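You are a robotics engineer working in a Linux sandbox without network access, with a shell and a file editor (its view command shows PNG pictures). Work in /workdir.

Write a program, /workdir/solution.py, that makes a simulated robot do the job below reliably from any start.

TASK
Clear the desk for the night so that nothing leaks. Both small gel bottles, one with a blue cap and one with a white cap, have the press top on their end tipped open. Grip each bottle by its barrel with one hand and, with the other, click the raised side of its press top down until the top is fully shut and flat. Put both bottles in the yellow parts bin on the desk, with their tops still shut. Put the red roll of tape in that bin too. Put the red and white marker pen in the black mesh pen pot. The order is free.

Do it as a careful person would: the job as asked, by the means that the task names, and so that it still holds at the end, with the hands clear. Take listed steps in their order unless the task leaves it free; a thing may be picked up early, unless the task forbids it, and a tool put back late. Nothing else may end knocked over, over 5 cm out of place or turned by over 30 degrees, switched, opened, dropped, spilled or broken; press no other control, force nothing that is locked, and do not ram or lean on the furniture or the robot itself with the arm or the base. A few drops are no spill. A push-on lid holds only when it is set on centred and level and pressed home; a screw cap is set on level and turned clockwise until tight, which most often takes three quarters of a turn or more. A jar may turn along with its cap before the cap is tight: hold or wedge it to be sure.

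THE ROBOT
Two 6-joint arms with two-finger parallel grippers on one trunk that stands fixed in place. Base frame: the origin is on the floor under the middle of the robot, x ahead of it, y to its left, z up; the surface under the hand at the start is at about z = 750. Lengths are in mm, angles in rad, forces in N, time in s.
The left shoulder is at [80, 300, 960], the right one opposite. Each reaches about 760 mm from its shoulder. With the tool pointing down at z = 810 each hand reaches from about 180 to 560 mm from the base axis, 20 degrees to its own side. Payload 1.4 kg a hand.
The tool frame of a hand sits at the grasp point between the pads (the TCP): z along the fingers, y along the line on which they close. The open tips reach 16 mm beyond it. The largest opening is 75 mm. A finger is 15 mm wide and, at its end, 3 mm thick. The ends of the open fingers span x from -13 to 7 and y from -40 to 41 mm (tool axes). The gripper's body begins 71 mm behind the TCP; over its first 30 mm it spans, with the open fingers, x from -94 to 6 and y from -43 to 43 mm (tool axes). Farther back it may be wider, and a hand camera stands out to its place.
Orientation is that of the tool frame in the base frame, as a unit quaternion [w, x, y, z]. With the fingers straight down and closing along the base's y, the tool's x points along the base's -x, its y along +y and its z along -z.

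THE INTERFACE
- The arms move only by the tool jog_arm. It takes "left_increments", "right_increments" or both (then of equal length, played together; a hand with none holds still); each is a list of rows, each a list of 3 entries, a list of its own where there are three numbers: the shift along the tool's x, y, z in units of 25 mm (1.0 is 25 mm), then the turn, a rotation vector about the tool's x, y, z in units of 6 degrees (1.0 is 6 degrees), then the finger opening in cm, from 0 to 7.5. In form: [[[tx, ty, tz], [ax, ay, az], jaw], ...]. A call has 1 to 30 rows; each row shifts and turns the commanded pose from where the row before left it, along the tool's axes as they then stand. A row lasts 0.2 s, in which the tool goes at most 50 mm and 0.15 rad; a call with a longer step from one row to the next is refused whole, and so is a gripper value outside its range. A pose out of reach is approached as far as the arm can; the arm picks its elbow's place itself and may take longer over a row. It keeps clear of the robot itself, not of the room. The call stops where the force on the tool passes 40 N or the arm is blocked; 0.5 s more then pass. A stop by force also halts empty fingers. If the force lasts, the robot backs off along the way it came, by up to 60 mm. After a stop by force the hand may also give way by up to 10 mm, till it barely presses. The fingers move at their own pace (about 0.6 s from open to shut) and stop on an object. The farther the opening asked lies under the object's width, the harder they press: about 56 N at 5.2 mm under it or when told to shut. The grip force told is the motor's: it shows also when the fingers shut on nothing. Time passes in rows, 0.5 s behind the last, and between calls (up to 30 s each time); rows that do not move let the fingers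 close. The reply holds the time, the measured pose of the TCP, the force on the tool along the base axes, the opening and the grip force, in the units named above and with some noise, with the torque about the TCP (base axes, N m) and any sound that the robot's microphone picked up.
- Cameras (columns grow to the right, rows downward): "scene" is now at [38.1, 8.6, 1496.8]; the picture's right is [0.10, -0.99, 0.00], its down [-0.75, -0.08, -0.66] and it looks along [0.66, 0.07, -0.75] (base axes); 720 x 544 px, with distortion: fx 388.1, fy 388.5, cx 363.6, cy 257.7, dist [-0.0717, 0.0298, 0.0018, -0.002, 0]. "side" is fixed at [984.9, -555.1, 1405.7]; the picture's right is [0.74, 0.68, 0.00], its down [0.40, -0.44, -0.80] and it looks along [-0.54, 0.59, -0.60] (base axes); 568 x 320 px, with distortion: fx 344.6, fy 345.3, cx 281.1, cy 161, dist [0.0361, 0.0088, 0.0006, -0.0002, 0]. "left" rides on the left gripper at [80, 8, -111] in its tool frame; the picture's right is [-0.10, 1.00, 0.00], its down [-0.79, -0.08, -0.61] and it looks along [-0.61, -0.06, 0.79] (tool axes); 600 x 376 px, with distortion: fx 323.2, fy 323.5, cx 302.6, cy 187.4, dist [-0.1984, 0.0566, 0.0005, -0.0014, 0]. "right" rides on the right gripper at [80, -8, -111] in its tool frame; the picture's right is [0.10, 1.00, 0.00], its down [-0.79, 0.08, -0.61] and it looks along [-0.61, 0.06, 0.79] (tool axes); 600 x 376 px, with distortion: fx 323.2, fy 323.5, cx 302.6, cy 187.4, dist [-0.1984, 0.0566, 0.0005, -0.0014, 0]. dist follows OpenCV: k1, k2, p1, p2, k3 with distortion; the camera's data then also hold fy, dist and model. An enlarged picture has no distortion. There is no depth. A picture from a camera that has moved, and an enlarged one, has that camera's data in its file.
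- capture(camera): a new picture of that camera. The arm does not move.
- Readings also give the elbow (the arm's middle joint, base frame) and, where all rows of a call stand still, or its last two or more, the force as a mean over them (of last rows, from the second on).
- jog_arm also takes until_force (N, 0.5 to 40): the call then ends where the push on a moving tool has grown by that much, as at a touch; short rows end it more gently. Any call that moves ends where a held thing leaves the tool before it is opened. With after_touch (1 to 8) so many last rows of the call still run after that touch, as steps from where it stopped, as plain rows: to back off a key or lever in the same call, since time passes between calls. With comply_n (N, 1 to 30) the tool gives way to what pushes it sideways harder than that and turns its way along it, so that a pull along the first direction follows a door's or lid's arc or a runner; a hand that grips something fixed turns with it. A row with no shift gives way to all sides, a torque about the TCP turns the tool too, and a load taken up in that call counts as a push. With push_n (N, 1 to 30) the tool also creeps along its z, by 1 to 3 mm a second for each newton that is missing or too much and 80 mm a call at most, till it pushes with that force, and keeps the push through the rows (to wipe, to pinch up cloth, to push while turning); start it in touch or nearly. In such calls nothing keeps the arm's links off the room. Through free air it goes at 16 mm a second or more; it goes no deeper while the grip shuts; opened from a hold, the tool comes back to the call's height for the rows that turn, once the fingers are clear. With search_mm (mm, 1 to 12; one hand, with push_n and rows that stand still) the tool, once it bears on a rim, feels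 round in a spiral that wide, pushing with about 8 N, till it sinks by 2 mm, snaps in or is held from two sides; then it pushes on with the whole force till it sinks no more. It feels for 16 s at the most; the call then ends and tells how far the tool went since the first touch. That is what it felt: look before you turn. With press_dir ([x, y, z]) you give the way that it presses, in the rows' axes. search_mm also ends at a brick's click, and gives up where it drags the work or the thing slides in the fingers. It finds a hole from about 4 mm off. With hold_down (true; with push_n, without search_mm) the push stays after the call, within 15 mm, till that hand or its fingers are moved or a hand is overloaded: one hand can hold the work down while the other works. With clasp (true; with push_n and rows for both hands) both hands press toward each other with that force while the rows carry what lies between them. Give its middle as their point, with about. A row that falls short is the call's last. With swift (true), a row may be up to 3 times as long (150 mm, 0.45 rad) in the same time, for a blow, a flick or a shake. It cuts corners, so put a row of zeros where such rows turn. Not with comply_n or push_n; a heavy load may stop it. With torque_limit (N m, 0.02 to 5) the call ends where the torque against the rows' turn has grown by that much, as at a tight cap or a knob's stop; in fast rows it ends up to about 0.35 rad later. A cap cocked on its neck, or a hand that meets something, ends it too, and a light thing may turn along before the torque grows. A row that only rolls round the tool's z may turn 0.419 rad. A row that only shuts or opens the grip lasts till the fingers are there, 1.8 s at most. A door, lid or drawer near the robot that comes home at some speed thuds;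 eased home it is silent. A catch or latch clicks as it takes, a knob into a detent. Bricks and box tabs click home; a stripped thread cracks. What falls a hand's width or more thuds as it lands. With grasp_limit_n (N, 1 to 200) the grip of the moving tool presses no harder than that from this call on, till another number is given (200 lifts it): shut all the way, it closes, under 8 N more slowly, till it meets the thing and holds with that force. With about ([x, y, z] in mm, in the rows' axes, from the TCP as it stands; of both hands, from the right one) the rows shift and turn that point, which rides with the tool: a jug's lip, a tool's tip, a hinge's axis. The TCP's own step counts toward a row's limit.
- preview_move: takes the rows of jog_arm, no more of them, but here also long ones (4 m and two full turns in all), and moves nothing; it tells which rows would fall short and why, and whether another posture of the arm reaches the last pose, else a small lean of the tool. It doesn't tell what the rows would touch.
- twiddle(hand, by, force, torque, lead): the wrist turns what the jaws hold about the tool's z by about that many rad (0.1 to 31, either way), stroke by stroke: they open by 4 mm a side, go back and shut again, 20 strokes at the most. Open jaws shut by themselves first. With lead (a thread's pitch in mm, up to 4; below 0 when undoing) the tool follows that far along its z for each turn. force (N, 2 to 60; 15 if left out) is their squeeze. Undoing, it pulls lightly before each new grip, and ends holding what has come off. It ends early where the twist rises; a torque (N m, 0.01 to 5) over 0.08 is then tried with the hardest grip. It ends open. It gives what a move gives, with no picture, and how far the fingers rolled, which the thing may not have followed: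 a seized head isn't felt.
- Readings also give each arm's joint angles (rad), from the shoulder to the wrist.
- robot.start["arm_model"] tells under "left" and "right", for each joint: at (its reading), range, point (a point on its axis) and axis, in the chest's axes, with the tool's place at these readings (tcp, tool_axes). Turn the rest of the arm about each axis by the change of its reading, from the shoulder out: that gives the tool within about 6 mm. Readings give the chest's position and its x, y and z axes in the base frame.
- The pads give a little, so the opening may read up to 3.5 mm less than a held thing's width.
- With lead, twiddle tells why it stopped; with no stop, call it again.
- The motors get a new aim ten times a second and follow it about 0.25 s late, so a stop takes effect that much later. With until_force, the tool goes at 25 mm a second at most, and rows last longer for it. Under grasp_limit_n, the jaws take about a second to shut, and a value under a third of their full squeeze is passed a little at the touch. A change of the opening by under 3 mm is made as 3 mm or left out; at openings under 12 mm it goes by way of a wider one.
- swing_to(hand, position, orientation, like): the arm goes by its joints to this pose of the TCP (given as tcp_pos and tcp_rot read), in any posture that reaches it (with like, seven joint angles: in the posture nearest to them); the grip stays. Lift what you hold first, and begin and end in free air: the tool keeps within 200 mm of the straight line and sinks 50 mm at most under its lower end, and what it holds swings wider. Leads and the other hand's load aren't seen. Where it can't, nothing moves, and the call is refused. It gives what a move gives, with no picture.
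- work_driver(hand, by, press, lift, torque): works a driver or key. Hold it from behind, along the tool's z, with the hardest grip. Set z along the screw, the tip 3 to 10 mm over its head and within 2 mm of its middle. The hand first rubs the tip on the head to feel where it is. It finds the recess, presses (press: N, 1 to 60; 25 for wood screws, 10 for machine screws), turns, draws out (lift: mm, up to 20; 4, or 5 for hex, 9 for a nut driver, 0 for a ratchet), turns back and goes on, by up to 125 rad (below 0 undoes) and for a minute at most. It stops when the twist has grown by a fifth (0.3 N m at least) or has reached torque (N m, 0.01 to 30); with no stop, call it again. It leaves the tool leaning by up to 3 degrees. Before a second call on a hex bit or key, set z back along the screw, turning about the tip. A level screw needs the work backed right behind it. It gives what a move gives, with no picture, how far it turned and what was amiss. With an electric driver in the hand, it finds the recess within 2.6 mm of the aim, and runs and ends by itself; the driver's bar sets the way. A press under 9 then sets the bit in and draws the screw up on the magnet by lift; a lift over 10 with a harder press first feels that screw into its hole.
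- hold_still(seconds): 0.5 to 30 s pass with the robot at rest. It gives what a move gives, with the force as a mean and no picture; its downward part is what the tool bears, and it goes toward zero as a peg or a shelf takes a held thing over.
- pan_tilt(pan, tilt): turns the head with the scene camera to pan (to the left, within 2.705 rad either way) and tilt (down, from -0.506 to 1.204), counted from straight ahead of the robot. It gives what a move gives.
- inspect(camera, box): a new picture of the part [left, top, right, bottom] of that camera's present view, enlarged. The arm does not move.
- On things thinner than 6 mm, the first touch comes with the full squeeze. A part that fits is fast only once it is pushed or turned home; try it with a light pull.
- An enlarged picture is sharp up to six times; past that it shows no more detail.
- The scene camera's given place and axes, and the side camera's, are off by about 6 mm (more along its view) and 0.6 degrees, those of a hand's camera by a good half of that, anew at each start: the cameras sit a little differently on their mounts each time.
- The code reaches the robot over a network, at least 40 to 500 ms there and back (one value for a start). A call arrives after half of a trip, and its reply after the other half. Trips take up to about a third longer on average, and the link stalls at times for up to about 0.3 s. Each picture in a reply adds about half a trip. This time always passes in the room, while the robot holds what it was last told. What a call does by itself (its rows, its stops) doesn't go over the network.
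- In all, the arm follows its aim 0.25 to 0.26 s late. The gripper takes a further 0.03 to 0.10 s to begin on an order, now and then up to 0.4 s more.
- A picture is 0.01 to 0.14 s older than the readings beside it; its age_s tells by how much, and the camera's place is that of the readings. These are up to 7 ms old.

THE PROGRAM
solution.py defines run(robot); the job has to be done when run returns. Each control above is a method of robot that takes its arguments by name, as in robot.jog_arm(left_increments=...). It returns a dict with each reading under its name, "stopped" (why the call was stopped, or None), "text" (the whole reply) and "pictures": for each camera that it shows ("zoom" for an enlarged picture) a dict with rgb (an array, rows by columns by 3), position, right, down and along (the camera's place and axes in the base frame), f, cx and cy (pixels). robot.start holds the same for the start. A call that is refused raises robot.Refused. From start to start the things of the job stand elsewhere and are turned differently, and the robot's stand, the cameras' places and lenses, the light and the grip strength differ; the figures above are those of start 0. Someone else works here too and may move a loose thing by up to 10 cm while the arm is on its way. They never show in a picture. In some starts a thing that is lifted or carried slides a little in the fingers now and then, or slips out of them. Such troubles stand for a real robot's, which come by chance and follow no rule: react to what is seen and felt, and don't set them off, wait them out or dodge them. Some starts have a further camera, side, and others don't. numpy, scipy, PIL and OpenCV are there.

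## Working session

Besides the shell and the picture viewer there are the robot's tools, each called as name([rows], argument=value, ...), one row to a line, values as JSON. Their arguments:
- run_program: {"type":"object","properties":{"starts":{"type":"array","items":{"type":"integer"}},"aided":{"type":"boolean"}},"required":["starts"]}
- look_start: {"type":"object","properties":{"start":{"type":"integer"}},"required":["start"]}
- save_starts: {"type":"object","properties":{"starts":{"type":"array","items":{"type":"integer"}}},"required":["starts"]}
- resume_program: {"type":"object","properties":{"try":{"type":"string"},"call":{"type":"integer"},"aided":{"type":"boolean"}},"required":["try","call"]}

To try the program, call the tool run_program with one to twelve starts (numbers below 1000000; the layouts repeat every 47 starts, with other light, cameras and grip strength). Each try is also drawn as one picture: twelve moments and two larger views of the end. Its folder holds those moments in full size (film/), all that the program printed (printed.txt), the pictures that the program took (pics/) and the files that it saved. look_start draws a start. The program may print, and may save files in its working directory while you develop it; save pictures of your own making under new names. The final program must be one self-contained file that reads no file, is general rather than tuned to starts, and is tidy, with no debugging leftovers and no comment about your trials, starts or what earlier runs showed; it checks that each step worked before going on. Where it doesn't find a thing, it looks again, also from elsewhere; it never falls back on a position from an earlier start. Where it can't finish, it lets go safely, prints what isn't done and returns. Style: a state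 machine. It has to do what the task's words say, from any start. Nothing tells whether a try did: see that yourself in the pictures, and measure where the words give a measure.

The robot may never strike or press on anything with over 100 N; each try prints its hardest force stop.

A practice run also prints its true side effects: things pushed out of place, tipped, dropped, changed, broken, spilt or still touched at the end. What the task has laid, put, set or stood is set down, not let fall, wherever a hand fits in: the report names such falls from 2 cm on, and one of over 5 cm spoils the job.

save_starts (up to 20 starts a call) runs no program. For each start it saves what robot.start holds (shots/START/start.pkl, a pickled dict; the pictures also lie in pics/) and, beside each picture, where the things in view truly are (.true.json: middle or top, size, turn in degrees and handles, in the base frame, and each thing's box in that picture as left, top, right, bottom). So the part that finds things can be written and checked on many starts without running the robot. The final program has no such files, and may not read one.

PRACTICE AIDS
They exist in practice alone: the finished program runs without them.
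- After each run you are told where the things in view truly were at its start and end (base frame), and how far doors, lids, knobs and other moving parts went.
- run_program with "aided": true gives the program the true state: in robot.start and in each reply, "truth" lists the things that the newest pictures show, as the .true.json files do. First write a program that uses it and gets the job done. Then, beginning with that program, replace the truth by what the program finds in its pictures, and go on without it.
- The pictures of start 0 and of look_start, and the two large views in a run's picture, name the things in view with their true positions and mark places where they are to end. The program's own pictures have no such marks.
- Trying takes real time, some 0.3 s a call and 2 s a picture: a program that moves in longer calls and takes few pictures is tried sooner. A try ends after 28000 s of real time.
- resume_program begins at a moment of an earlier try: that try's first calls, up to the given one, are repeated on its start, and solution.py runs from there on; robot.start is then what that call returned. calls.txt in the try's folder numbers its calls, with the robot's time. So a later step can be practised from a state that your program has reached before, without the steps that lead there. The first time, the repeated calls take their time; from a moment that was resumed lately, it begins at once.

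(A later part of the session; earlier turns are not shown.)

run_program(starts=[9,10,11,13,33,41], aided=true)

```text
start 9: the program ran to its end; ended at 763 s after 463 calls; force stops 0; side effects: none; picture: runs/028_start9/film.png
truly, at the start (base frame, mm): hand gel bottle middle [591.0, -105.0, 794.0], turned 169.0 degrees; blue press top middle [591.0, -104.0, 850.0], turned to 20.0 degrees (shut 0.0, open 20.0); parts bin middle [795.0, 200.0, 812.0], turned 129.0 degrees; nearly empty gel bottle middle [416.0, -38.0, 794.0], turned 65.0 degrees; white press top middle [416.0, -38.0, 850.0], turned to 20.0 degrees (shut 0.0, open 20.0); insulating tape middle [383.0, 233.0, 759.0], turned -180.0 degrees; marker pen middle [644.0, 57.0, 759.0], turned 105.0 degrees; pen pot middle [610.0, 225.0, 799.0], turned -120.0 degrees; rechargeable battery middle [359.0, 400.0, 778.0], turned 140.0 degrees; rechargeable battery middle [385.0, 426.0, 778.0], turned 29.0 degrees; rechargeable battery middle [334.0, 426.0, 778.0], turned 103.0 degrees; rechargeable battery middle [359.0, 451.0, 778.0], turned -8.0 degrees; battery rack middle [346.0, 438.0, 761.0], turned -45.0 degrees; rechargeable battery middle [308.0, 451.0, 778.0], turned 66.0 degrees; rechargeable battery middle [334.0, 477.0, 778.0], turned -45.0 degrees; test button middle [442.0, 491.0, 786.0], slid to -0.0 (shut 0.0, open 2.0)
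truly, at the end (base frame, mm): hand gel bottle middle [822.0, 195.0, 798.0], turned -74.0 degrees; blue press top middle [822.0, 195.0, 854.0], turned to 0.0 degrees (shut 0.0, open 20.0); parts bin middle [797.0, 193.0, 812.0], turned 127.0 degrees; nearly empty gel bottle middle [855.0, 243.0, 798.0], turned 60.0 degrees; white press top middle [855.0, 243.0, 854.0], turned to 0.0 degrees (shut 0.0, open 20.0); insulating tape middle [768.0, 166.0, 763.0], turned 173.0 degrees; marker pen middle [598.0, 221.0, 821.0], turned 44.0 degrees; pen pot middle [605.0, 223.0, 799.0], turned -127.0 degrees; rechargeable battery middle [359.0, 400.0, 778.0], turned 140.0 degrees; rechargeable battery middle [385.0, 426.0, 778.0], turned 29.0 degrees; rechargeable battery middle [334.0, 426.0, 778.0], turned 103.0 degrees; rechargeable battery middle [359.0, 451.0, 778.0], turned -8.0 degrees; rechargeable battery middle [308.0, 451.0, 778.0], turned 66.0 degrees; rechargeable battery middle [334.0, 477.0, 778.0], turned -45.0 degrees; test button middle [442.0, 491.0, 786.0], slid to -0.0 (shut 0.0, open 2.0); battery tester lid middle [478.0, 527.0, 806.0], turned to -0.0 degrees (shut 0.0, open 125.0)
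truly, parts that move: blue press top turns from 0 (shut) to 20 (open) degrees: 20 at the start, -0 to 20 on the way, 0 at the end; white press top turns from 0 (shut) to 20 (open) degrees: 20 at the start, -0 to 20 on the way, 0 at the end; test button slides from 0 (shut) to 2 (open) mm: -0 at the start, -0 to -0 on the way, -0 at the end; battery tester lid turns from 0 (shut) to 125 (open) degrees: -0 at the start, -0 to -0 on the way, -0 at the end
calls 463 pictures 61 clock 762.1

start 10: the program ran to its end; ended at 596 s after 358 calls; force stops 0; side effects: none; picture: runs/028_start10/film.png
truly, at the start (base frame, mm): hand gel bottle middle [625.0, -116.0, 794.0], turned 137.0 degrees; blue press top middle [625.0, -116.0, 850.0], turned to 20.0 degrees (shut 0.0, open 20.0); parts bin middle [748.0, 163.0, 812.0], turned 34.0 degrees; nearly empty gel bottle middle [549.0, 109.0, 794.0], turned 48.0 degrees; white press top middle [549.0, 109.0, 850.0], turned to 20.0 degrees (shut 0.0, open 20.0); insulating tape middle [437.0, 17.0, 759.0], turned -5.0 degrees; marker pen middle [581.0, -31.0, 759.0], turned -84.0 degrees; pen pot middle [483.0, 202.0, 799.0], turned 107.0 degrees; rechargeable battery middle [395.0, 436.0, 778.0], turned 140.0 degrees; rechargeable battery middle [420.0, 461.0, 778.0], turned 29.0 degrees; rechargeable battery middle [369.0, 461.0, 778.0], turned 103.0 degrees; battery rack middle [382.0, 474.0, 761.0], turned -45.0 degrees; rechargeable battery middle [395.0, 486.0, 778.0], turned -8.0 degrees; rechargeable battery middle [344.0, 486.0, 778.0], turned 66.0 degrees; large steel washer middle [571.0, 359.0, 752.0], turned -45.0 degrees; rechargeable battery middle [369.0, 512.0, 778.0], turned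 -45.0 degrees
truly, at the end (base frame, mm): hand gel bottle middle [754.0, 139.0, 798.0], turned -156.0 degrees; blue press top middle [754.0, 139.0, 854.0], turned to 0.0 degrees (shut 0.0, open 20.0); parts bin middle [749.0, 156.0, 812.0], turned 33.0 degrees; nearly empty gel bottle middle [789.0, 113.0, 798.0], turned -156.0 degrees; white press top middle [789.0, 113.0, 854.0], turned to 0.0 degrees (shut 0.0, open 20.0); insulating tape middle [719.0, 183.0, 763.0], turned 16.0 degrees; marker pen middle [486.0, 221.0, 821.0], turned -103.0 degrees; pen pot middle [483.0, 202.0, 799.0], turned 106.0 degrees; rechargeable battery middle [395.0, 436.0, 778.0], turned 140.0 degrees; rechargeable battery middle [369.0, 461.0, 778.0], turned 103.0 degrees; rechargeable battery middle [420.0, 461.0, 778.0], turned 29.0 degrees; rechargeable battery middle [395.0, 486.0, 778.0], turned -8.0 degrees; rechargeable battery middle [344.0, 486.0, 778.0], turned 66.0 degrees; rechargeable battery middle [369.0, 512.0, 778.0], turned -45.0 degrees; battery rack middle [382.0, 474.0, 761.0], turned -45.0 degrees; test button middle [477.0, 527.0, 786.0], slid to -0.0 (shut 0.0, open 2.0)
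truly, parts that move: blue press top turns from 0 (shut) to 20 (open) degrees: 20 at the start, -0 to 20 on the way, 0 at the end; white press top turns from 0 (shut) to 20 (open) degrees: 20 at the start, -0 to 20 on the way, 0 at the end; test button slides from 0 (shut) to 2 (open) mm: -0 at the start, -0 to -0 on the way, -0 at the end; battery tester lid turns from 0 (shut) to 125 (open) degrees: -0 at the start, -0 to -0 on the way, -0 at the end
calls 358 pictures 52 clock 595.8

start 11: the program ran to its end; ended at 513 s after 325 calls; force stops 0; side effects: none; picture: runs/028_start11/film.png
truly, at the start (base frame, mm): hand gel bottle middle [501.0, -117.0, 794.0], turned 134.0 degrees; blue press top middle [501.0, -117.0, 850.0], turned to 20.0 degrees (shut 0.0, open 20.0); parts bin middle [689.0, 67.0, 812.0], turned -46.0 degrees; nearly empty gel bottle middle [419.0, 112.0, 794.0], turned 172.0 degrees; white press top middle [419.0, 113.0, 850.0], turned to 20.0 degrees (shut 0.0, open 20.0); insulating tape middle [334.0, 221.0, 759.0], turned 144.0 degrees; marker pen middle [432.0, -47.0, 759.0], turned -14.0 degrees; pen pot middle [580.0, 318.0, 799.0], turned 32.0 degrees; rechargeable battery middle [359.0, 400.0, 778.0], turned 140.0 degrees; rechargeable battery middle [385.0, 426.0, 778.0], turned 29.0 degrees; rechargeable battery middle [334.0, 426.0, 778.0], turned 103.0 degrees; white gel bottle cap middle [419.0, 112.0, 836.0], turned 172.0 degrees; rechargeable battery middle [359.0, 451.0, 778.0], turned -8.0 degrees; battery rack middle [346.0, 438.0, 761.0], turned -45.0 degrees; rechargeable battery middle [308.0, 451.0, 778.0], turned 66.0 degrees; gel bottle cap middle [501.0, -117.0, 836.0], turned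 134.0 degrees
truly, at the end (base frame, mm): hand gel bottle middle [648.0, -12.0, 798.0], turned 165.0 degrees; blue press top middle [648.0, -12.0, 854.0], turned to 0.0 degrees (shut 0.0, open 20.0); parts bin middle [689.0, 67.0, 812.0], turned -46.0 degrees; nearly empty gel bottle middle [727.0, 82.0, 798.0], turned -62.0 degrees; white press top middle [727.0, 82.0, 854.0], turned to 0.0 degrees (shut 0.0, open 20.0); insulating tape middle [658.0, 43.0, 763.0], turned 114.0 degrees; marker pen middle [576.0, 315.0, 821.0], turned 63.0 degrees; pen pot middle [580.0, 318.0, 799.0], turned 32.0 degrees; rechargeable battery middle [359.0, 400.0, 778.0], turned 140.0 degrees; rechargeable battery middle [385.0, 426.0, 778.0], turned 29.0 degrees; rechargeable battery middle [334.0, 426.0, 778.0], turned 103.0 degrees; rechargeable battery middle [359.0, 451.0, 778.0], turned -8.0 degrees; rechargeable battery middle [308.0, 451.0, 778.0], turned 66.0 degrees; test button middle [442.0, 491.0, 786.0], slid to -0.0 (shut 0.0, open 2.0); rechargeable battery middle [334.0, 477.0, 778.0], turned -45.0 degrees; battery tester lid middle [478.0, 527.0, 806.0], turned to -0.0 degrees (shut 0.0, open 125.0)
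truly, parts that move: blue press top turns from 0 (shut) to 20 (open) degrees: 20 at the start, -0 to 20 on the way, 0 at the end; white press top turns from 0 (shut) to 20 (open) degrees: 20 at the start, -0 to 20 on the way, 0 at the end; test button slides from 0 (shut) to 2 (open) mm: -0 at the start, -0 to -0 on the way, -0 at the end; battery tester lid turns from 0 (shut) to 125 (open) degrees: -0 at the start, -0 to -0 on the way, -0 at the end
calls 325 pictures 51 clock 512.1

start 13: the program ran to its end; ended at 908 s after 606 calls; force stops 0; side effects: parts bin was pushed out of place; picture: runs/028_start13/film.png
truly, at the start (base frame, mm): hand gel bottle middle [721.0, -21.0, 794.0], turned 101.0 degrees; blue press top middle [721.0, -21.0, 850.0], turned to 20.0 degrees (shut 0.0, open 20.0); parts bin middle [800.0, 279.0, 812.0], turned 116.0 degrees; nearly empty gel bottle middle [552.0, 69.0, 794.0], turned 128.0 degrees; white press top middle [552.0, 69.0, 850.0], turned to 20.0 degrees (shut 0.0, open 20.0); insulating tape middle [429.0, 272.0, 759.0], turned 79.0 degrees; marker pen middle [655.0, -33.0, 759.0], turned -43.0 degrees; pen pot middle [549.0, 391.0, 799.0], turned -105.0 degrees; rechargeable battery middle [324.0, 436.0, 778.0], turned 140.0 degrees; rechargeable battery middle [349.0, 461.0, 778.0], turned 29.0 degrees; rechargeable battery middle [298.0, 461.0, 778.0], turned 103.0 degrees; rechargeable battery middle [324.0, 486.0, 778.0], turned -8.0 degrees; battery rack middle [311.0, 474.0, 761.0], turned -45.0 degrees; test button middle [407.0, 527.0, 786.0], slid to -0.0 (shut 0.0, open 2.0); battery tester middle [429.0, 549.0, 779.0], turned -45.0 degrees; battery tester lid middle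 [443.0, 563.0, 806.0], turned to -0.0 degrees (shut 0.0, open 125.0)
truly, at the end (base frame, mm): hand gel bottle middle [721.0, -21.0, 794.0], turned 101.0 degrees; blue press top middle [721.0, -21.0, 850.0], turned to 20.0 degrees (shut 0.0, open 20.0); parts bin middle [668.0, 226.0, 812.0], turned 103.0 degrees; nearly empty gel bottle middle [521.0, 29.0, 762.0], turned 137.0 degrees; white press top middle [483.0, -11.0, 762.0], turned to 20.0 degrees (shut 0.0, open 20.0); insulating tape middle [726.0, 220.0, 763.0], turned 137.0 degrees; marker pen middle [655.0, -33.0, 759.0], turned -43.0 degrees; pen pot middle [549.0, 391.0, 799.0], turned -105.0 degrees; rechargeable battery middle [324.0, 436.0, 778.0], turned 140.0 degrees; rechargeable battery middle [349.0, 461.0, 778.0], turned 29.0 degrees; rechargeable battery middle [298.0, 461.0, 778.0], turned 103.0 degrees; rechargeable battery middle [324.0, 486.0, 778.0], turned -8.0 degrees; test button middle [407.0, 527.0, 786.0], slid to -0.0 (shut 0.0, open 2.0); battery tester lid middle [443.0, 563.0, 806.0], turned to -0.0 degrees (shut 0.0, open 125.0); rechargeable battery middle [273.0, 486.0, 778.0], turned 66.0 degrees; rechargeable battery middle [298.0, 512.0, 778.0], turned -45.0 degrees
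truly, parts that move: blue press top turns from 0 (shut) to 20 (open) degrees: 20 at the start, 20 to 20 on the way, 20 at the end; white press top turns from 0 (shut) to 20 (open) degrees: 20 at the start, 20 to 20 on the way, 20 at the end; test button slides from 0 (shut) to 2 (open) mm: -0 at the start, -0 to -0 on the way, -0 at the end; battery tester lid turns from 0 (shut) to 125 (open) degrees: -0 at the start, -0 to -0 on the way, -0 at the end
trouble: the left hand did not get to the white bottle
trouble: the left hand did not get to the white bottle
trouble: the left hand did not get to the white bottle
trouble: the left hand does not hold the white bottle
trouble: the left hand does not hold the white bottle
trouble: the left hand does not hold the white bottle
trouble: the left hand does not hold the white bottle
trouble: the left hand does not hold the white bottle
trouble: the left hand does not hold the white bottle
trouble: the left hand does not hold the white bottle
trouble: the left hand does not hold the white bottle
trouble: the left hand does not hold the white bottle
trouble: the left hand does not hold the white bottle
trouble: the left hand does not hold the white bottle
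trouble: the left hand does not hold the white bottle
trouble: the left hand does not hold the white bottle
not done: shut the blue bottle
not done: shut the white bottle
not done: put the blue bottle away
not done: put the white bottle away
not done: put the marker away
not done: put the bin back
calls 606 pictures 77 clock 907.5

start 33: the program ran to its end; ended at 629 s after 445 calls; force stops 0; side effects: none; picture: runs/028_start33/film.png
truly, at the start (base frame, mm): hand gel bottle middle [663.0, -167.0, 794.0], turned 67.0 degrees; blue press top middle [663.0, -167.0, 850.0], turned to 20.0 degrees (shut 0.0, open 20.0); parts bin middle [826.0, 315.0, 812.0], turned -154.0 degrees; nearly empty gel bottle middle [455.0, 28.0, 794.0], turned -127.0 degrees; white press top middle [455.0, 28.0, 850.0], turned to 20.0 degrees (shut 0.0, open 20.0); insulating tape middle [461.0, 161.0, 759.0], turned 88.0 degrees; marker pen middle [525.0, 41.0, 759.0], turned 138.0 degrees; pen pot middle [573.0, 284.0, 799.0], turned -154.0 degrees; rechargeable battery middle [324.0, 436.0, 778.0], turned 140.0 degrees; rechargeable battery middle [349.0, 461.0, 778.0], turned 29.0 degrees; rechargeable battery middle [298.0, 461.0, 778.0], turned 103.0 degrees; rechargeable battery middle [324.0, 486.0, 778.0], turned -8.0 degrees; battery rack middle [311.0, 474.0, 761.0], turned -45.0 degrees; test button middle [407.0, 527.0, 786.0], slid to -0.0 (shut 0.0, open 2.0); rechargeable battery middle [273.0, 486.0, 778.0], turned 66.0 degrees; rechargeable battery middle [298.0, 512.0, 778.0], turned -45.0 degrees
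truly, at the end (base frame, mm): hand gel bottle middle [758.0, 355.0, 798.0], turned 39.0 degrees; blue press top middle [758.0, 355.0, 854.0], turned to 0.0 degrees (shut 0.0, open 20.0); parts bin middle [825.0, 303.0, 812.0], turned -134.0 degrees; nearly empty gel bottle middle [875.0, 272.0, 798.0], turned 80.0 degrees; white press top middle [875.0, 272.0, 854.0], turned to 0.0 degrees (shut 0.0, open 20.0); insulating tape middle [817.0, 340.0, 763.0], turned 77.0 degrees; marker pen middle [571.0, 286.0, 821.0], turned 72.0 degrees; pen pot middle [573.0, 284.0, 799.0], turned -154.0 degrees; rechargeable battery middle [324.0, 436.0, 778.0], turned 140.0 degrees; rechargeable battery middle [349.0, 461.0, 778.0], turned 29.0 degrees; rechargeable battery middle [298.0, 461.0, 778.0], turned 103.0 degrees; rechargeable battery middle [324.0, 486.0, 778.0], turned -8.0 degrees; test button middle [407.0, 527.0, 786.0], slid to -0.0 (shut 0.0, open 2.0); battery tester lid middle [443.0, 563.0, 806.0], turned to -0.0 degrees (shut 0.0, open 125.0); rechargeable battery middle [273.0, 486.0, 778.0], turned 66.0 degrees; rechargeable battery middle [298.0, 512.0, 778.0], turned -45.0 degrees
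truly, parts that move: blue press top turns from 0 (shut) to 20 (open) degrees: 20 at the start, -0 to 20 on the way, 0 at the end; white press top turns from 0 (shut) to 20 (open) degrees: 20 at the start, -0 to 20 on the way, 0 at the end; test button slides from 0 (shut) to 2 (open) mm: -0 at the start, -0 to -0 on the way, -0 at the end; battery tester lid turns from 0 (shut) to 125 (open) degrees: -0 at the start, -0 to -0 on the way, -0 at the end
trouble: the top of the white bottle did not click
calls 445 pictures 66 clock 628.7

start 41: the program ran to its end; ended at 590 s after 357 calls; force stops 0; side effects: none; picture: runs/028_start41/film.png
truly, at the start (base frame, mm): hand gel bottle middle [628.0, -177.0, 794.0], turned -150.0 degrees; blue press top middle [628.0, -177.0, 850.0], turned to 20.0 degrees (shut 0.0, open 20.0); parts bin middle [815.0, 198.0, 812.0], turned -170.0 degrees; nearly empty gel bottle middle [534.0, 165.0, 794.0], turned -174.0 degrees; white press top middle [534.0, 165.0, 850.0], turned to 20.0 degrees (shut 0.0, open 20.0); insulating tape middle [338.0, 153.0, 759.0], turned 70.0 degrees; marker pen middle [551.0, -63.0, 759.0], turned 129.0 degrees; pen pot middle [573.0, 252.0, 799.0], turned 52.0 degrees; rechargeable battery middle [430.0, 400.0, 778.0], turned 140.0 degrees; rechargeable battery middle [404.0, 426.0, 778.0], turned 103.0 degrees; rechargeable battery middle [455.0, 426.0, 778.0], turned 29.0 degrees; rechargeable battery middle [379.0, 451.0, 778.0], turned 66.0 degrees; battery rack middle [417.0, 438.0, 761.0], turned -45.0 degrees; rechargeable battery middle [430.0, 451.0, 778.0], turned -8.0 degrees; white gel bottle cap middle [534.0, 165.0, 836.0], turned -174.0 degrees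; rechargeable battery middle [404.0, 477.0, 778.0], turned -45.0 degrees
truly, at the end (base frame, mm): hand gel bottle middle [827.0, 171.0, 798.0], turned 163.0 degrees; blue press top middle [827.0, 171.0, 854.0], turned to 0.0 degrees (shut 0.0, open 20.0); parts bin middle [806.0, 187.0, 812.0], turned -149.0 degrees; nearly empty gel bottle middle [788.0, 262.0, 798.0], turned 175.0 degrees; white press top middle [788.0, 262.0, 854.0], turned to 0.0 degrees (shut 0.0, open 20.0); insulating tape middle [761.0, 210.0, 763.0], turned 135.0 degrees; marker pen middle [572.0, 255.0, 821.0], turned 64.0 degrees; pen pot middle [574.0, 253.0, 799.0], turned 52.0 degrees; rechargeable battery middle [404.0, 426.0, 778.0], turned 103.0 degrees; rechargeable battery middle [430.0, 400.0, 778.0], turned 140.0 degrees; rechargeable battery middle [379.0, 451.0, 778.0], turned 66.0 degrees; rechargeable battery middle [430.0, 451.0, 778.0], turned -8.0 degrees; rechargeable battery middle [455.0, 426.0, 778.0], turned 29.0 degrees; rechargeable battery middle [404.0, 477.0, 778.0], turned -45.0 degrees; battery rack middle [417.0, 438.0, 761.0], turned -45.0 degrees; test button middle [513.0, 491.0, 786.0], slid to -0.0 (shut 0.0, open 2.0)
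truly, parts that move: blue press top turns from 0 (shut) to 20 (open) degrees: 20 at the start, -0 to 20 on the way, 0 at the end; white press top turns from 0 (shut) to 20 (open) degrees: 20 at the start, -0 to 20 on the way, 0 at the end; test button slides from 0 (shut) to 2 (open) mm: -0 at the start, -0 to -0 on the way, -0 at the end; battery tester lid turns from 0 (shut) to 125 (open) degrees: -0 at the start, -0 to -0 on the way, -0 at the end
calls 357 pictures 52 clock 589.1
```

```bash
cd /workdir; cat dev/dry3.txt; cat dev/lg.sh; dev/lg.sh 028_start13 200 | head -120
```

```text
0 biR~41(76) biR~47(130) taL.123 taR>72 whL.59 whL!39 whR>13 blR.90 blL!39 blL>29 biR~21(0) maR>38  121s
1 biL~20(144) taL>70 whR.81 whR!95 whL>28 blR.43 blL.76 blL!45 blL>31 biL~33(1) maL>27  88s
2 biL~44(179) taL>81 whR.52 whR!28 whL>14 blR.120 blL!36 blL>60 biL~46(0) maL>35  89s
3 biL~12(56) taL>79 blR.80 whL.68 whL!43 whL>22 blL!35 blL>27 biL~14(0) maR>34  72s
4 biL~34(106) taL>77 whL.56 whR!29 whL>16 blR.101 blL!43 blL>52 biL~40(0) maL>37  49s
5 taL>47 whL.65 whL!36 whL>20 blR.74 blR!37 blL>29 maR>41  26s
6 biL~183(164) taL.150 taL>90 whL.81 whL!54 whL>15 blR.98 blL!54 blL>66 biL~173(0) maL>37  44s
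7 taL>66 whL.51 whL!25 whL>30 blR!82 blL>129 maR>44  28s
8 biL~36(120) taL>81 whR.45 whR!24 whL>14 blR.56 blR!24 blR>37 biL~41(1) maR>48  56s
9 poL~42(138) biL~41(159) taL>75 whR.55 whR!29 whL>21 blR.59 blR!26 blL>31 biL~51(1) maL.94 poL~35(1) maL>36  122s
10 biL~24(124) taL>85 whR.110 whR!69 whL>14 blR.105 blR!69 blL>32 biL~37(0) maL>54  59s
11 taR>70 whL.47 blR.59 blL!31 blL>25 whR!26 whL>32 maL>36  32s
12 taL>64 whL.50 whR!24 whL>34 blR.64 blR!25 blL>27 maR>49  33s
13 biL~33(163) taL>81 whL.86 whL!53 whL>26 blR.102 blL!53 blL>49 biL~41(1) maL>35  32s
14 biR~23(116) taL>100 whR.59 whR!45 whL>11 blR.76 blR!32 blL>41 biR~36(1) maR>26  42s
15 biL~12(79) taL>42 whL!118 whL>34 blR.91 blR!39 blL>34 biL~35(0) maR.85 maL>34  38s
16 biR~45(107) taR>97 whL.50 whL!29 whR>19 blR!45 blR>41 biR~47(0) maL>61  49s
17 maL>116 biL~81(133) biR~111(165) taL>128 blR.149 blR!76 blR>28 whL.52 whR.102 whR!72 whL>47 DEAD DEAD DEAD ['put the bin back'] 95s
18 taR>92 whL!37 whR>36 blR.48 blR!25 blR>66 maR>25  28s
19 poL~28(82) biL~48(129) taL>67 whL.58 whR!24 whL>26 blR.83 blL!37 blL>59 biL~56(0) poL~23(0) maR.83 maL>31  157s
20 biL~27(116) taL>60 whL!38 whL>34 blR.66 blR!26 blR>51 biL~42(1) maR.86 maL>34  58s
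21 biR~34(105) taL.97 taL>46 whL.45 whR!24 whL>21 blR.56 blR!24 blL>28 biR~40(2) maL>33  74s
22 taL.135 taL>76 whL.61 whL!34 whL>45 blR.76 blL!33 blL>61 maL>39  49s
23 biL~111(121) taL>60 whL!33 whR>33 blR.80 blR!29 blL>64 biL~104(1) maR>33  40s
24 biR~53(119) taL.131 taR>79 whL.82 whL!35 whR>22 blR.70 blL!33 blR>39 biR~26(1) maR>30  70s
25 biL~24(128) taL>76 blL.33 blL.71 whL.75 whR!48 whL>20 blL!45 blL>46 biL~31(1) maL>35  52s
26 taL>89 whR.50 whR!28 whL>17 blR.70 blR!26 blL>27 maR>24  36s
27 taL>56 whL.76 whL!51 whL>34 blR.81 blR!54 blL>36 maR>25  41s
28 biL~38(109) taL>101 whL.77 whL!39 whL>16 blR.110 blR!66 blL>37 biL~47(1) maR>25  73s
29 taL>75 whR!47 whL>44 blR.73 blR!28 blL.130 blL>76 maL>32  37s
#!/bin/bash
# lg.sh run [filter]: short log
grep -v '\] choose $' /workdir/runs/$1/log.txt | sed -e 's/; the commanded pose is now the measured one//' -e 's/ cpu[0-9]*//' | cut -c1-${2:-130}
[0-9 t9] survey bl:14,-11/-101(0.00) wh:12,-8/-28(0.17) ta:16,-7 ma:14,-10/-2 po:17,-9 bi:21,-10/-1
[9-25 t58] calibrate bl:9,-7/19(0.38) wh:9,-2/2(0.24) ta:15,4 ma:9,-6/-3 po:19,3 bi:26,-3/-2
[25-26 t58] review bl:8,-7/19(0.41) wh:9,-2/2(0.30) ta:15,4 ma:9,-6/-2 po:19,2 bi:24,-4/-2
[26-26 t58] choose Slide left rim bin cost 46 at [824.5 275. ] -> [635.6 226. ]
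[26-30 t77] approach bl:8,-6/19(0.41) wh:8,-2/2(0.39) ta:15,3 ma:9,-5/-2 po:18,2 bi:23,-4/-2 w44.0
[30-40 t87] grip bl:8,-6/19(0.41) wh:8,-2/2(0.39) ta:15,3 ma:9,-5/-2 po:18,2 bi:16,12/2 w2.9
[40-49 t99] slide bl:8,-6/19(0.41) wh:8,-2/2(0.39) ta:15,3 ma:9,-5/-2 po:18,2 bi:22,7/2 w29.7
[49-52 t103] review bl:8,-7/19(0.46) wh:8,-2/2(0.45) ta:15,3 ma:9,-5/-2 po:18,1 bi:18,-0/-1 w29.7
[52-52 t103] choose Move left wall tape cost 129 at [443.7 275.4] -> OnDesk [446.5 269.4 759.5]
[52-55 t114] approach bl:7,-4/19(0.46) wh:7,-0/2(0.45) ta:12,5 ma:7,-3/-2 po:15,3 bi:15,2/-0 w39.8
[55-63 t123] grip bl:7,-4/19(0.46) wh:7,-0/2(0.45) ma:7,-3/-2 po:15,3 bi:15,2/-0 w16.5
[63-66 t126] transport bl:7,-4/19(0.46) wh:7,-0/2(0.45) ma:7,-3/-2 po:15,3 bi:15,2/-0 w16.5
[66-75 t134] set_down bl:7,-4/19(0.46) wh:7,-0/2(0.45) ta:8,-2 ma:7,-3/-2 po:15,3 bi:15,2/-0 w35.4
[75-76 t134] confirm bl:6,-3/19(0.46) wh:6,0/2(0.45) ta:8,5 ma:7,-2/-2 po:14,3 bi:14,2/-0 w35.4
[76-79 t138] review bl:6,-3/19(0.50) wh:6,0/2(0.50) ta:9,4 ma:7,-2/-2 po:14,3 bi:14,2/-1 w35.4
[79-79 t138] choose Move left wall tape cost 71 at [447.5 274.3] -> InBin [712.2 212.4 767.6]
[79-82 t143] approach bl:5,-3/19(0.50) wh:6,0/2(0.50) ta:9,4 ma:6,-2/-2 po:14,5 bi:14,3/-1 w40.5
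[82-92 t153] grip bl:5,-3/19(0.50) wh:6,0/2(0.50) ma:6,-2/-2 po:14,5 bi:14,3/-1 w14.7
[92-96 t159] transport bl:5,-3/19(0.61) wh:6,0/2(0.69) ma:6,-1/-2 po:14,5 bi:13,2/-1 w14.3
[96-124 t184] set_down bl:5,-3/19(0.61) wh:6,0/2(0.69) ta:-0,-10 ma:6,-1/-2 po:14,5 bi:-34,-9/4 w34.5
[124-128 t188] confirm bl:5,-3/19(0.61) wh:6,0/2(0.71) ta:9,-2 ma:6,-2/-2 po:14,4 bi:-34,-9/4 w34.5
[128-131 t188] review bl:4,-3/9(1.01) wh:5,1/2(1.14) ta:56,-7 ma:5,-1/-2 po:13,3 bi:15,-3/-2 w34.5
[131-131 t188] choose Move left cap white bottle cost 99 at [557.5  69.5] -> OnDesk [442.1 260.  794.5]
[131-138 t200] approach bl:2,-1/9(1.01) wh:47,35,z32/3(1.14) ta:53,-7 ma:3,-0/-2 po:10,2 bi:12,-3/-2 w47.5
[138-143 t207] review bl:2,-2/9(1.40) wh:3,2,lying/-2(0.00) ta:5,-3 ma:3,-0/-2 po:10,1 bi:11,-2/-1 w47.5
[143-143 t207] choose Move left cap white bottle cost 63 at [512.5  36.8] -> OnDesk [530.5 126.1 794.5]
[143-146 t221] approach bl:2,-2/9(1.40) wh:4,1,lying/1(0.00) ta:5,-3 ma:3,-1/-2 po:9,1 bi:11,-2/-1 w47.5
[146-153 t227] grip bl:2,-2/9(1.40) wh:4,1,lying/1(0.00) ta:5,-3 ma:3,-1/-2 po:9,1 bi:11,-2/-1 w47.3
trouble: the left hand did not get to the white bottle
[153-169 t246] recover bl:2,-2/9(1.40) wh:4,1,lying/1(0.00) ta:5,-3 ma:3,-1/-2 po:9,1 bi:11,-2/-1
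[169-171 t246] review bl:2,-2/9(1.44) wh:4,2,lying/-1(0.00) ta:5,-2 ma:3,-1/-2 po:9,1 bi:11,-2/-1
[171-171 t246] choose Move left cap white bottle cost 62 at [512.8  36.7] -> OnDesk [526.5 131.3 794.5]
[171-174 t262] approach bl:2,-2/9(1.44) wh:4,2,lying/-0(0.00) ta:5,-2 ma:3,-1/-2 po:9,1 bi:11,-2/-1 w47.5
[174-181 t268] grip bl:2,-2/9(1.44) wh:4,2,lying/-0(0.00) ta:5,-2 ma:3,-1/-2 po:9,1 bi:11,-2/-1 w47.3
trouble: the left hand did not get to the white bottle
[181-197 t286] recover bl:2,-2/9(1.44) wh:4,2,lying/-0(0.00) ta:5,-2 ma:3,-1/-2 po:9,1 bi:11,-2/-1
[197-199 t286] review bl:2,-2/9(1.48) wh:4,2,lying/-1(0.00) ta:5,-2 ma:3,-1/-2 po:9,1 bi:11,-2/-1
[199-199 t286] choose Move left cap white bottle cost 62 at [512.7  36.8] -> OnDesk [526.5 131.3 794.5]
[199-202 t303] approach bl:2,-2/9(1.48) wh:4,2,lying/0(0.00) ta:5,-2 ma:3,-1/-2 po:9,1 bi:11,-2/-1 w47.5
[202-211 t311] grip bl:2,-2/9(1.48) wh:4,2,lying/0(0.00) ta:5,-2 ma:3,-1/-2 po:9,1 bi:11,-2/-1 w47.5
trouble: the left hand did not get to the white bottle
[211-227 t330] recover bl:2,-2/9(1.48) wh:4,2,lying/0(0.00) ta:5,-2 ma:3,-1/-2 po:9,1 bi:11,-2/-1
[227-229 t330] review bl:2,-2/9(1.53) wh:4,2,lying/-1(0.00) ta:5,-2 ma:3,-0/-2 po:9,1 bi:11,-2/-1
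[229-229 t330] choose Move left cap white bottle cost 61 at [512.7  36.8] -> OnDesk [526.5 131.3 794.5]
[229-232 t345] approach bl:2,-2/9(1.53) wh:4,2,lying/-0(0.00) ta:5,-2 ma:3,-0/-2 po:9,1 bi:11,-2/-1 w47.5
[232-239 t353] grip bl:2,-2/9(1.53) wh:3,3,lying/-1(0.00) ta:5,-2 ma:3,-0/-2 po:9,1 bi:11,-2/-1 w31.2
trouble: the left hand does not hold the white bottle
[239-255 t372] recover bl:2,-2/9(1.53) wh:3,3,lying/-1(0.00) ta:5,-2 ma:3,-0/-2 po:9,1 bi:11,-2/-1
[255-257 t372] review bl:2,-2/9(1.57) wh:4,2,lying/-2(0.00) ta:5,-2 ma:3,-0/-2 po:9,1 bi:11,-1/-1
[257-257 t372] choose Move left cap white bottle cost 60 at [513.9  35.8] -> OnDesk [526.5 131.3 794.5]
[257-260 t388] approach bl:2,-2/9(1.57) wh:5,2,lying/-0(0.00) ta:5,-2 ma:3,-0/-2 po:9,1 bi:11,-1/-1 w47.3
[260-267 t395] grip bl:2,-2/9(1.57) wh:2,3,lying/-3(0.00) ta:5,-2 ma:3,-0/-2 po:9,1 bi:11,-1/-1 w31.5
trouble: the left hand does not hold the white bottle
[267-283 t414] recover bl:2,-2/9(1.57) wh:2,3,lying/-3(0.00) ta:5,-2 ma:3,-0/-2 po:9,1 bi:11,-1/-1
[283-285 t414] review bl:2,-1/9(1.61) wh:3,1,lying/-2(0.00) ta:5,-2 ma:3,-0/-2 po:9,1 bi:11,-1/-1
[285-285 t414] choose Move left cap white bottle cost 59 at [516.4  34.2] -> OnDesk [526.5 131.3 794.5]
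[285-288 t428] approach bl:2,-1/9(1.61) wh:4,2,lying/-1(0.00) ta:5,-2 ma:3,0/-2 po:9,0 bi:11,-1/-1 w47.3
[288-295 t436] grip bl:2,-1/9(1.61) wh:2,4,lying/-3(0.00) ta:5,-2 ma:3,0/-2 po:9,0 bi:11,-1/-1 w31.5
trouble: the left hand does not hold the white bottle
[295-311 t454] recover bl:2,-1/9(1.61) wh:2,4,lying/-2(0.00) ta:5,-2 ma:3,0/-2 po:9,0 bi:11,-1/-1
[311-313 t454] review bl:2,-1/9(1.66) wh:4,1,lying/-1(0.00) ta:5,-2 ma:3,0/-2 po:8,0 bi:10,-1/-1
[313-313 t454] choose Move left cap white bottle cost 59 at [518.6  32.5] -> OnDesk [526.5 131.3 794.5]
[313-316 t470] approach bl:2,-1/9(1.66) wh:4,2,lying/-1(0.00) ta:5,-2 ma:3,0/-2 po:8,0 bi:10,-1/-1 w47.3
[316-326 t480] grip bl:2,-1/9(1.66) wh:2,3,lying/-2(0.00) ta:5,-2 ma:3,0/-2 po:8,0 bi:10,-1/-1 w31.5
trouble: the left hand does not hold the white bottle
[326-342 t499] recover bl:2,-1/9(1.66) wh:3,2,lying/-2(0.00) ta:5,-2 ma:3,0/-2 po:8,0 bi:10,-1/-1
[342-344 t499] review bl:2,-1/9(1.70) wh:4,1,lying/-1(0.00) ta:5,-2 ma:3,0/-2 po:8,0 bi:10,-1/-1
[344-344 t499] choose Move left cap white bottle cost 59 at [519.8  32.5] -> OnDesk [526.5 130.2 794.5]
[344-347 t514] approach bl:2,-1/9(1.70) wh:4,1,lying/-1(0.00) ta:5,-2 ma:3,0/-2 po:8,0 bi:10,-1/-1 w47.3
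[347-354 t522] grip bl:2,-1/9(1.70) wh:1,3,lying/-4(0.00) ta:5,-2 ma:3,0/-2 po:8,0 bi:10,-1/-1 w31.5
trouble: the left hand does not hold the white bottle
[354-370 t541] recover bl:2,-1/9(1.70) wh:1,4,lying/-3(0.00) ta:5,-2 ma:3,0/-2 po:8,0 bi:10,-1/-1
[370-372 t541] review bl:1,-1/9(1.74) wh:3,2,lying/-1(0.00) ta:5,-2 ma:3,0/-2 po:8,0 bi:10,-1/-1
[372-372 t541] choose Move left cap white bottle cost 60 at [522.2  30.1] -> OnDesk [526.5 130.3 794.5]
[372-375 t560] approach bl:1,-1/9(1.74) wh:4,2,lying/-1(0.00) ta:5,-2 ma:2,1/-2 po:8,0 bi:10,-1/-1 w47.3
[375-386 t572] grip bl:1,-1/9(1.74) wh:4,2,lying/-2(0.00) ta:5,-2 ma:2,1/-2 po:8,0 bi:10,-1/-1 w31.5
trouble: the left hand does not hold the white bottle
[386-402 t590] recover bl:1,-1/9(1.74) wh:4,2,lying/-2(0.00) ta:5,-2 ma:2,1/-2 po:8,0 bi:10,-1/-1
[402-404 t590] review bl:1,-1/9(1.79) wh:3,2,lying/-2(0.00) ta:5,-2 ma:2,1/-2 po:8,0 bi:10,-1/-1
[404-404 t590] choose Move left cap white bottle cost 61 at [522.3  30.2] -> OnDesk [526.5 130.3 794.5]
[404-407 t611] approach bl:1,-1/9(1.79) wh:3,2,lying/-2(0.00) ta:5,-2 ma:2,1/-2 po:8,0 bi:10,-1/-1 w47.5
[407-416 t620] grip bl:1,-1/9(1.79) wh:2,2,lying/-3(0.00) ta:5,-2 ma:2,1/-2 po:8,0 bi:10,-1/-1 w31.5
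trouble: the left hand does not hold the white bottle
[416-432 t638] recover bl:1,-1/9(1.79) wh:2,2,lying/-3(0.00) ta:5,-2 ma:2,1/-2 po:8,0 bi:10,-1/-1
[432-434 t638] review bl:1,-1/9(1.83) wh:3,2,lying/-2(0.00) ta:5,-2 ma:2,1/-2 po:8,-0 bi:10,-1/-1
[434-434 t638] choose Move left cap white bottle cost 62 at [523.1  30. ] -> OnDesk [526.5 130.3 794.5]
[434-437 t656] approach bl:1,-1/9(1.83) wh:3,2,lying/-2(0.00) ta:5,-2 ma:2,1/-2 po:8,-0 bi:10,-1/-1 w47.3
[437-445 t665] grip bl:1,-1/9(1.83) wh:3,2,lying/-2(0.00) ta:5,-2 ma:2,1/-2 po:8,-0 bi:10,-1/-1 w31.2
trouble: the left hand does not hold the white bottle
[445-461 t683] recover bl:1,-1/9(1.83) wh:3,2,lying/-2(0.00) ta:5,-2 ma:2,1/-2 po:8,-0 bi:10,-1/-1
[461-463 t683] review bl:1,-1/9(2.05) wh:3,2,lying/-1(0.00) ta:5,-2 ma:2,1/-2 po:8,-0 bi:10,-1/-1
[463-463 t683] choose Move left cap white bottle cost 62 at [523.5  30. ] -> OnDesk [526.5 130.3 794.5]
[463-466 t698] approach bl:1,-1/9(2.05) wh:3,2,lying/-1(0.00) ta:5,-2 ma:2,1/-2 po:8,-0 bi:10,-1/-1 w47.3
[466-476 t708] grip bl:1,-1/9(2.05) wh:3,2,lying/-2(0.00) ta:5,-2 ma:2,1/-2 po:8,-0 bi:10,-1/-1 w31.2
trouble: the left hand does not hold the white bottle
[476-492 t726] recover bl:1,-1/9(2.05) wh:3,2,lying/-2(0.00) ta:5,-2 ma:2,1/-2 po:8,-0 bi:10,-1/-1
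[492-494 t726] review bl:1,-1/9(2.26) wh:4,2,lying/-2(0.00) ta:5,-2 ma:2,1/-2 po:8,-0 bi:10,-1/-1
[494-494 t726] choose Move left cap white bottle cost 62 at [523.6  30. ] -> OnDesk [526.2 130.3 794.5]
[494-497 t743] approach bl:1,-1/9(2.26) wh:3,2,lying/-2(0.00) ta:5,-2 ma:2,1/-2 po:8,-0 bi:10,-1/-1 w47.3
[497-504 t750] grip bl:1,-1/9(2.26) wh:2,2,lying/-2(0.00) ta:5,-2 ma:2,1/-2 po:8,-0 bi:10,-1/-1 w31.5
trouble: the left hand does not hold the white bottle
[504-520 t769] recover bl:1,-1/9(2.26) wh:2,2,lying/-2(0.00) ta:5,-2 ma:2,1/-2 po:8,-0 bi:10,-1/-1
[520-522 t769] review bl:1,-1/9(2.48) wh:3,2,lying/-2(0.00) ta:4,-2 ma:2,1/-2 po:8,-0 bi:10,-1/-1
[522-522 t769] choose Move left cap white bottle cost 62 at [523.9  30. ] -> OnDesk [526.2 130.3 794.5]
[522-525 t789] approach bl:1,-1/9(2.48) wh:3,2,lying/-2(0.00) ta:4,-2 ma:2,1/-2 po:8,-0 bi:10,-1/-1 w47.3
[525-534 t798] grip bl:1,-1/9(2.48) wh:3,2,lying/-2(0.00) ta:4,-2 ma:2,1/-2 po:8,-0 bi:10,-1/-1 w31.2
trouble: the left hand does not hold the white bottle
[534-550 t817] recover bl:1,-1/9(2.48) wh:3,2,lying/-2(0.00) ta:4,-2 ma:2,1/-2 po:8,-0 bi:10,-1/-1
[550-552 t817] review bl:1,-0/9(2.53) wh:3,2,lying/-2(0.00) ta:4,-2 ma:2,1/-2 po:8,-0 bi:9,-1/-1
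[552-552 t817] choose Move left cap white bottle cost 62 at [523.9  30.4] -> OnDesk [526.5 130.3 794.5]
[552-555 t835] approach bl:1,-0/9(2.53) wh:3,2,lying/-2(0.00) ta:4,-2 ma:2,1/-2 po:8,-0 bi:9,-1/-1 w47.3
[555-562 t843] grip bl:1,-0/9(2.53) wh:3,1,lying/-2(0.00) ta:4,-2 ma:2,1/-2 po:8,-0 bi:9,-1/-1 w31.2
trouble: the left hand does not hold the white bottle
[562-578 t862] recover bl:1,-0/9(2.53) wh:3,2,lying/-2(0.00) ta:4,-2 ma:2,1/-2 po:8,-0 bi:9,-1/-1
[578-580 t862] review bl:1,-0/9(2.57) wh:3,3,lying/-2(0.00) ta:4,-2 ma:2,1/-2 po:8,-0 bi:9,-1/-1
[580-580 t862] choose Move left cap white bottle cost 62 at [524.2  30.5] -> OnDesk [526.2 130.3 794.5]
[580-583 t881] approach bl:1,-0/9(2.57) wh:3,3,lying/-2(0.00) ta:4,-2 ma:2,1/-2 po:8,-0 bi:9,-1/-1 w47.3
[583-590 t889] grip bl:1,-0/9(2.57) wh:4,2,lying/-1(0.00) ta:4,-2 ma:2,1/-2 po:8,-0 bi:9,-1/-1 w31.5
trouble: the left hand does not hold the white bottle
not done: shut the blue bottle
```

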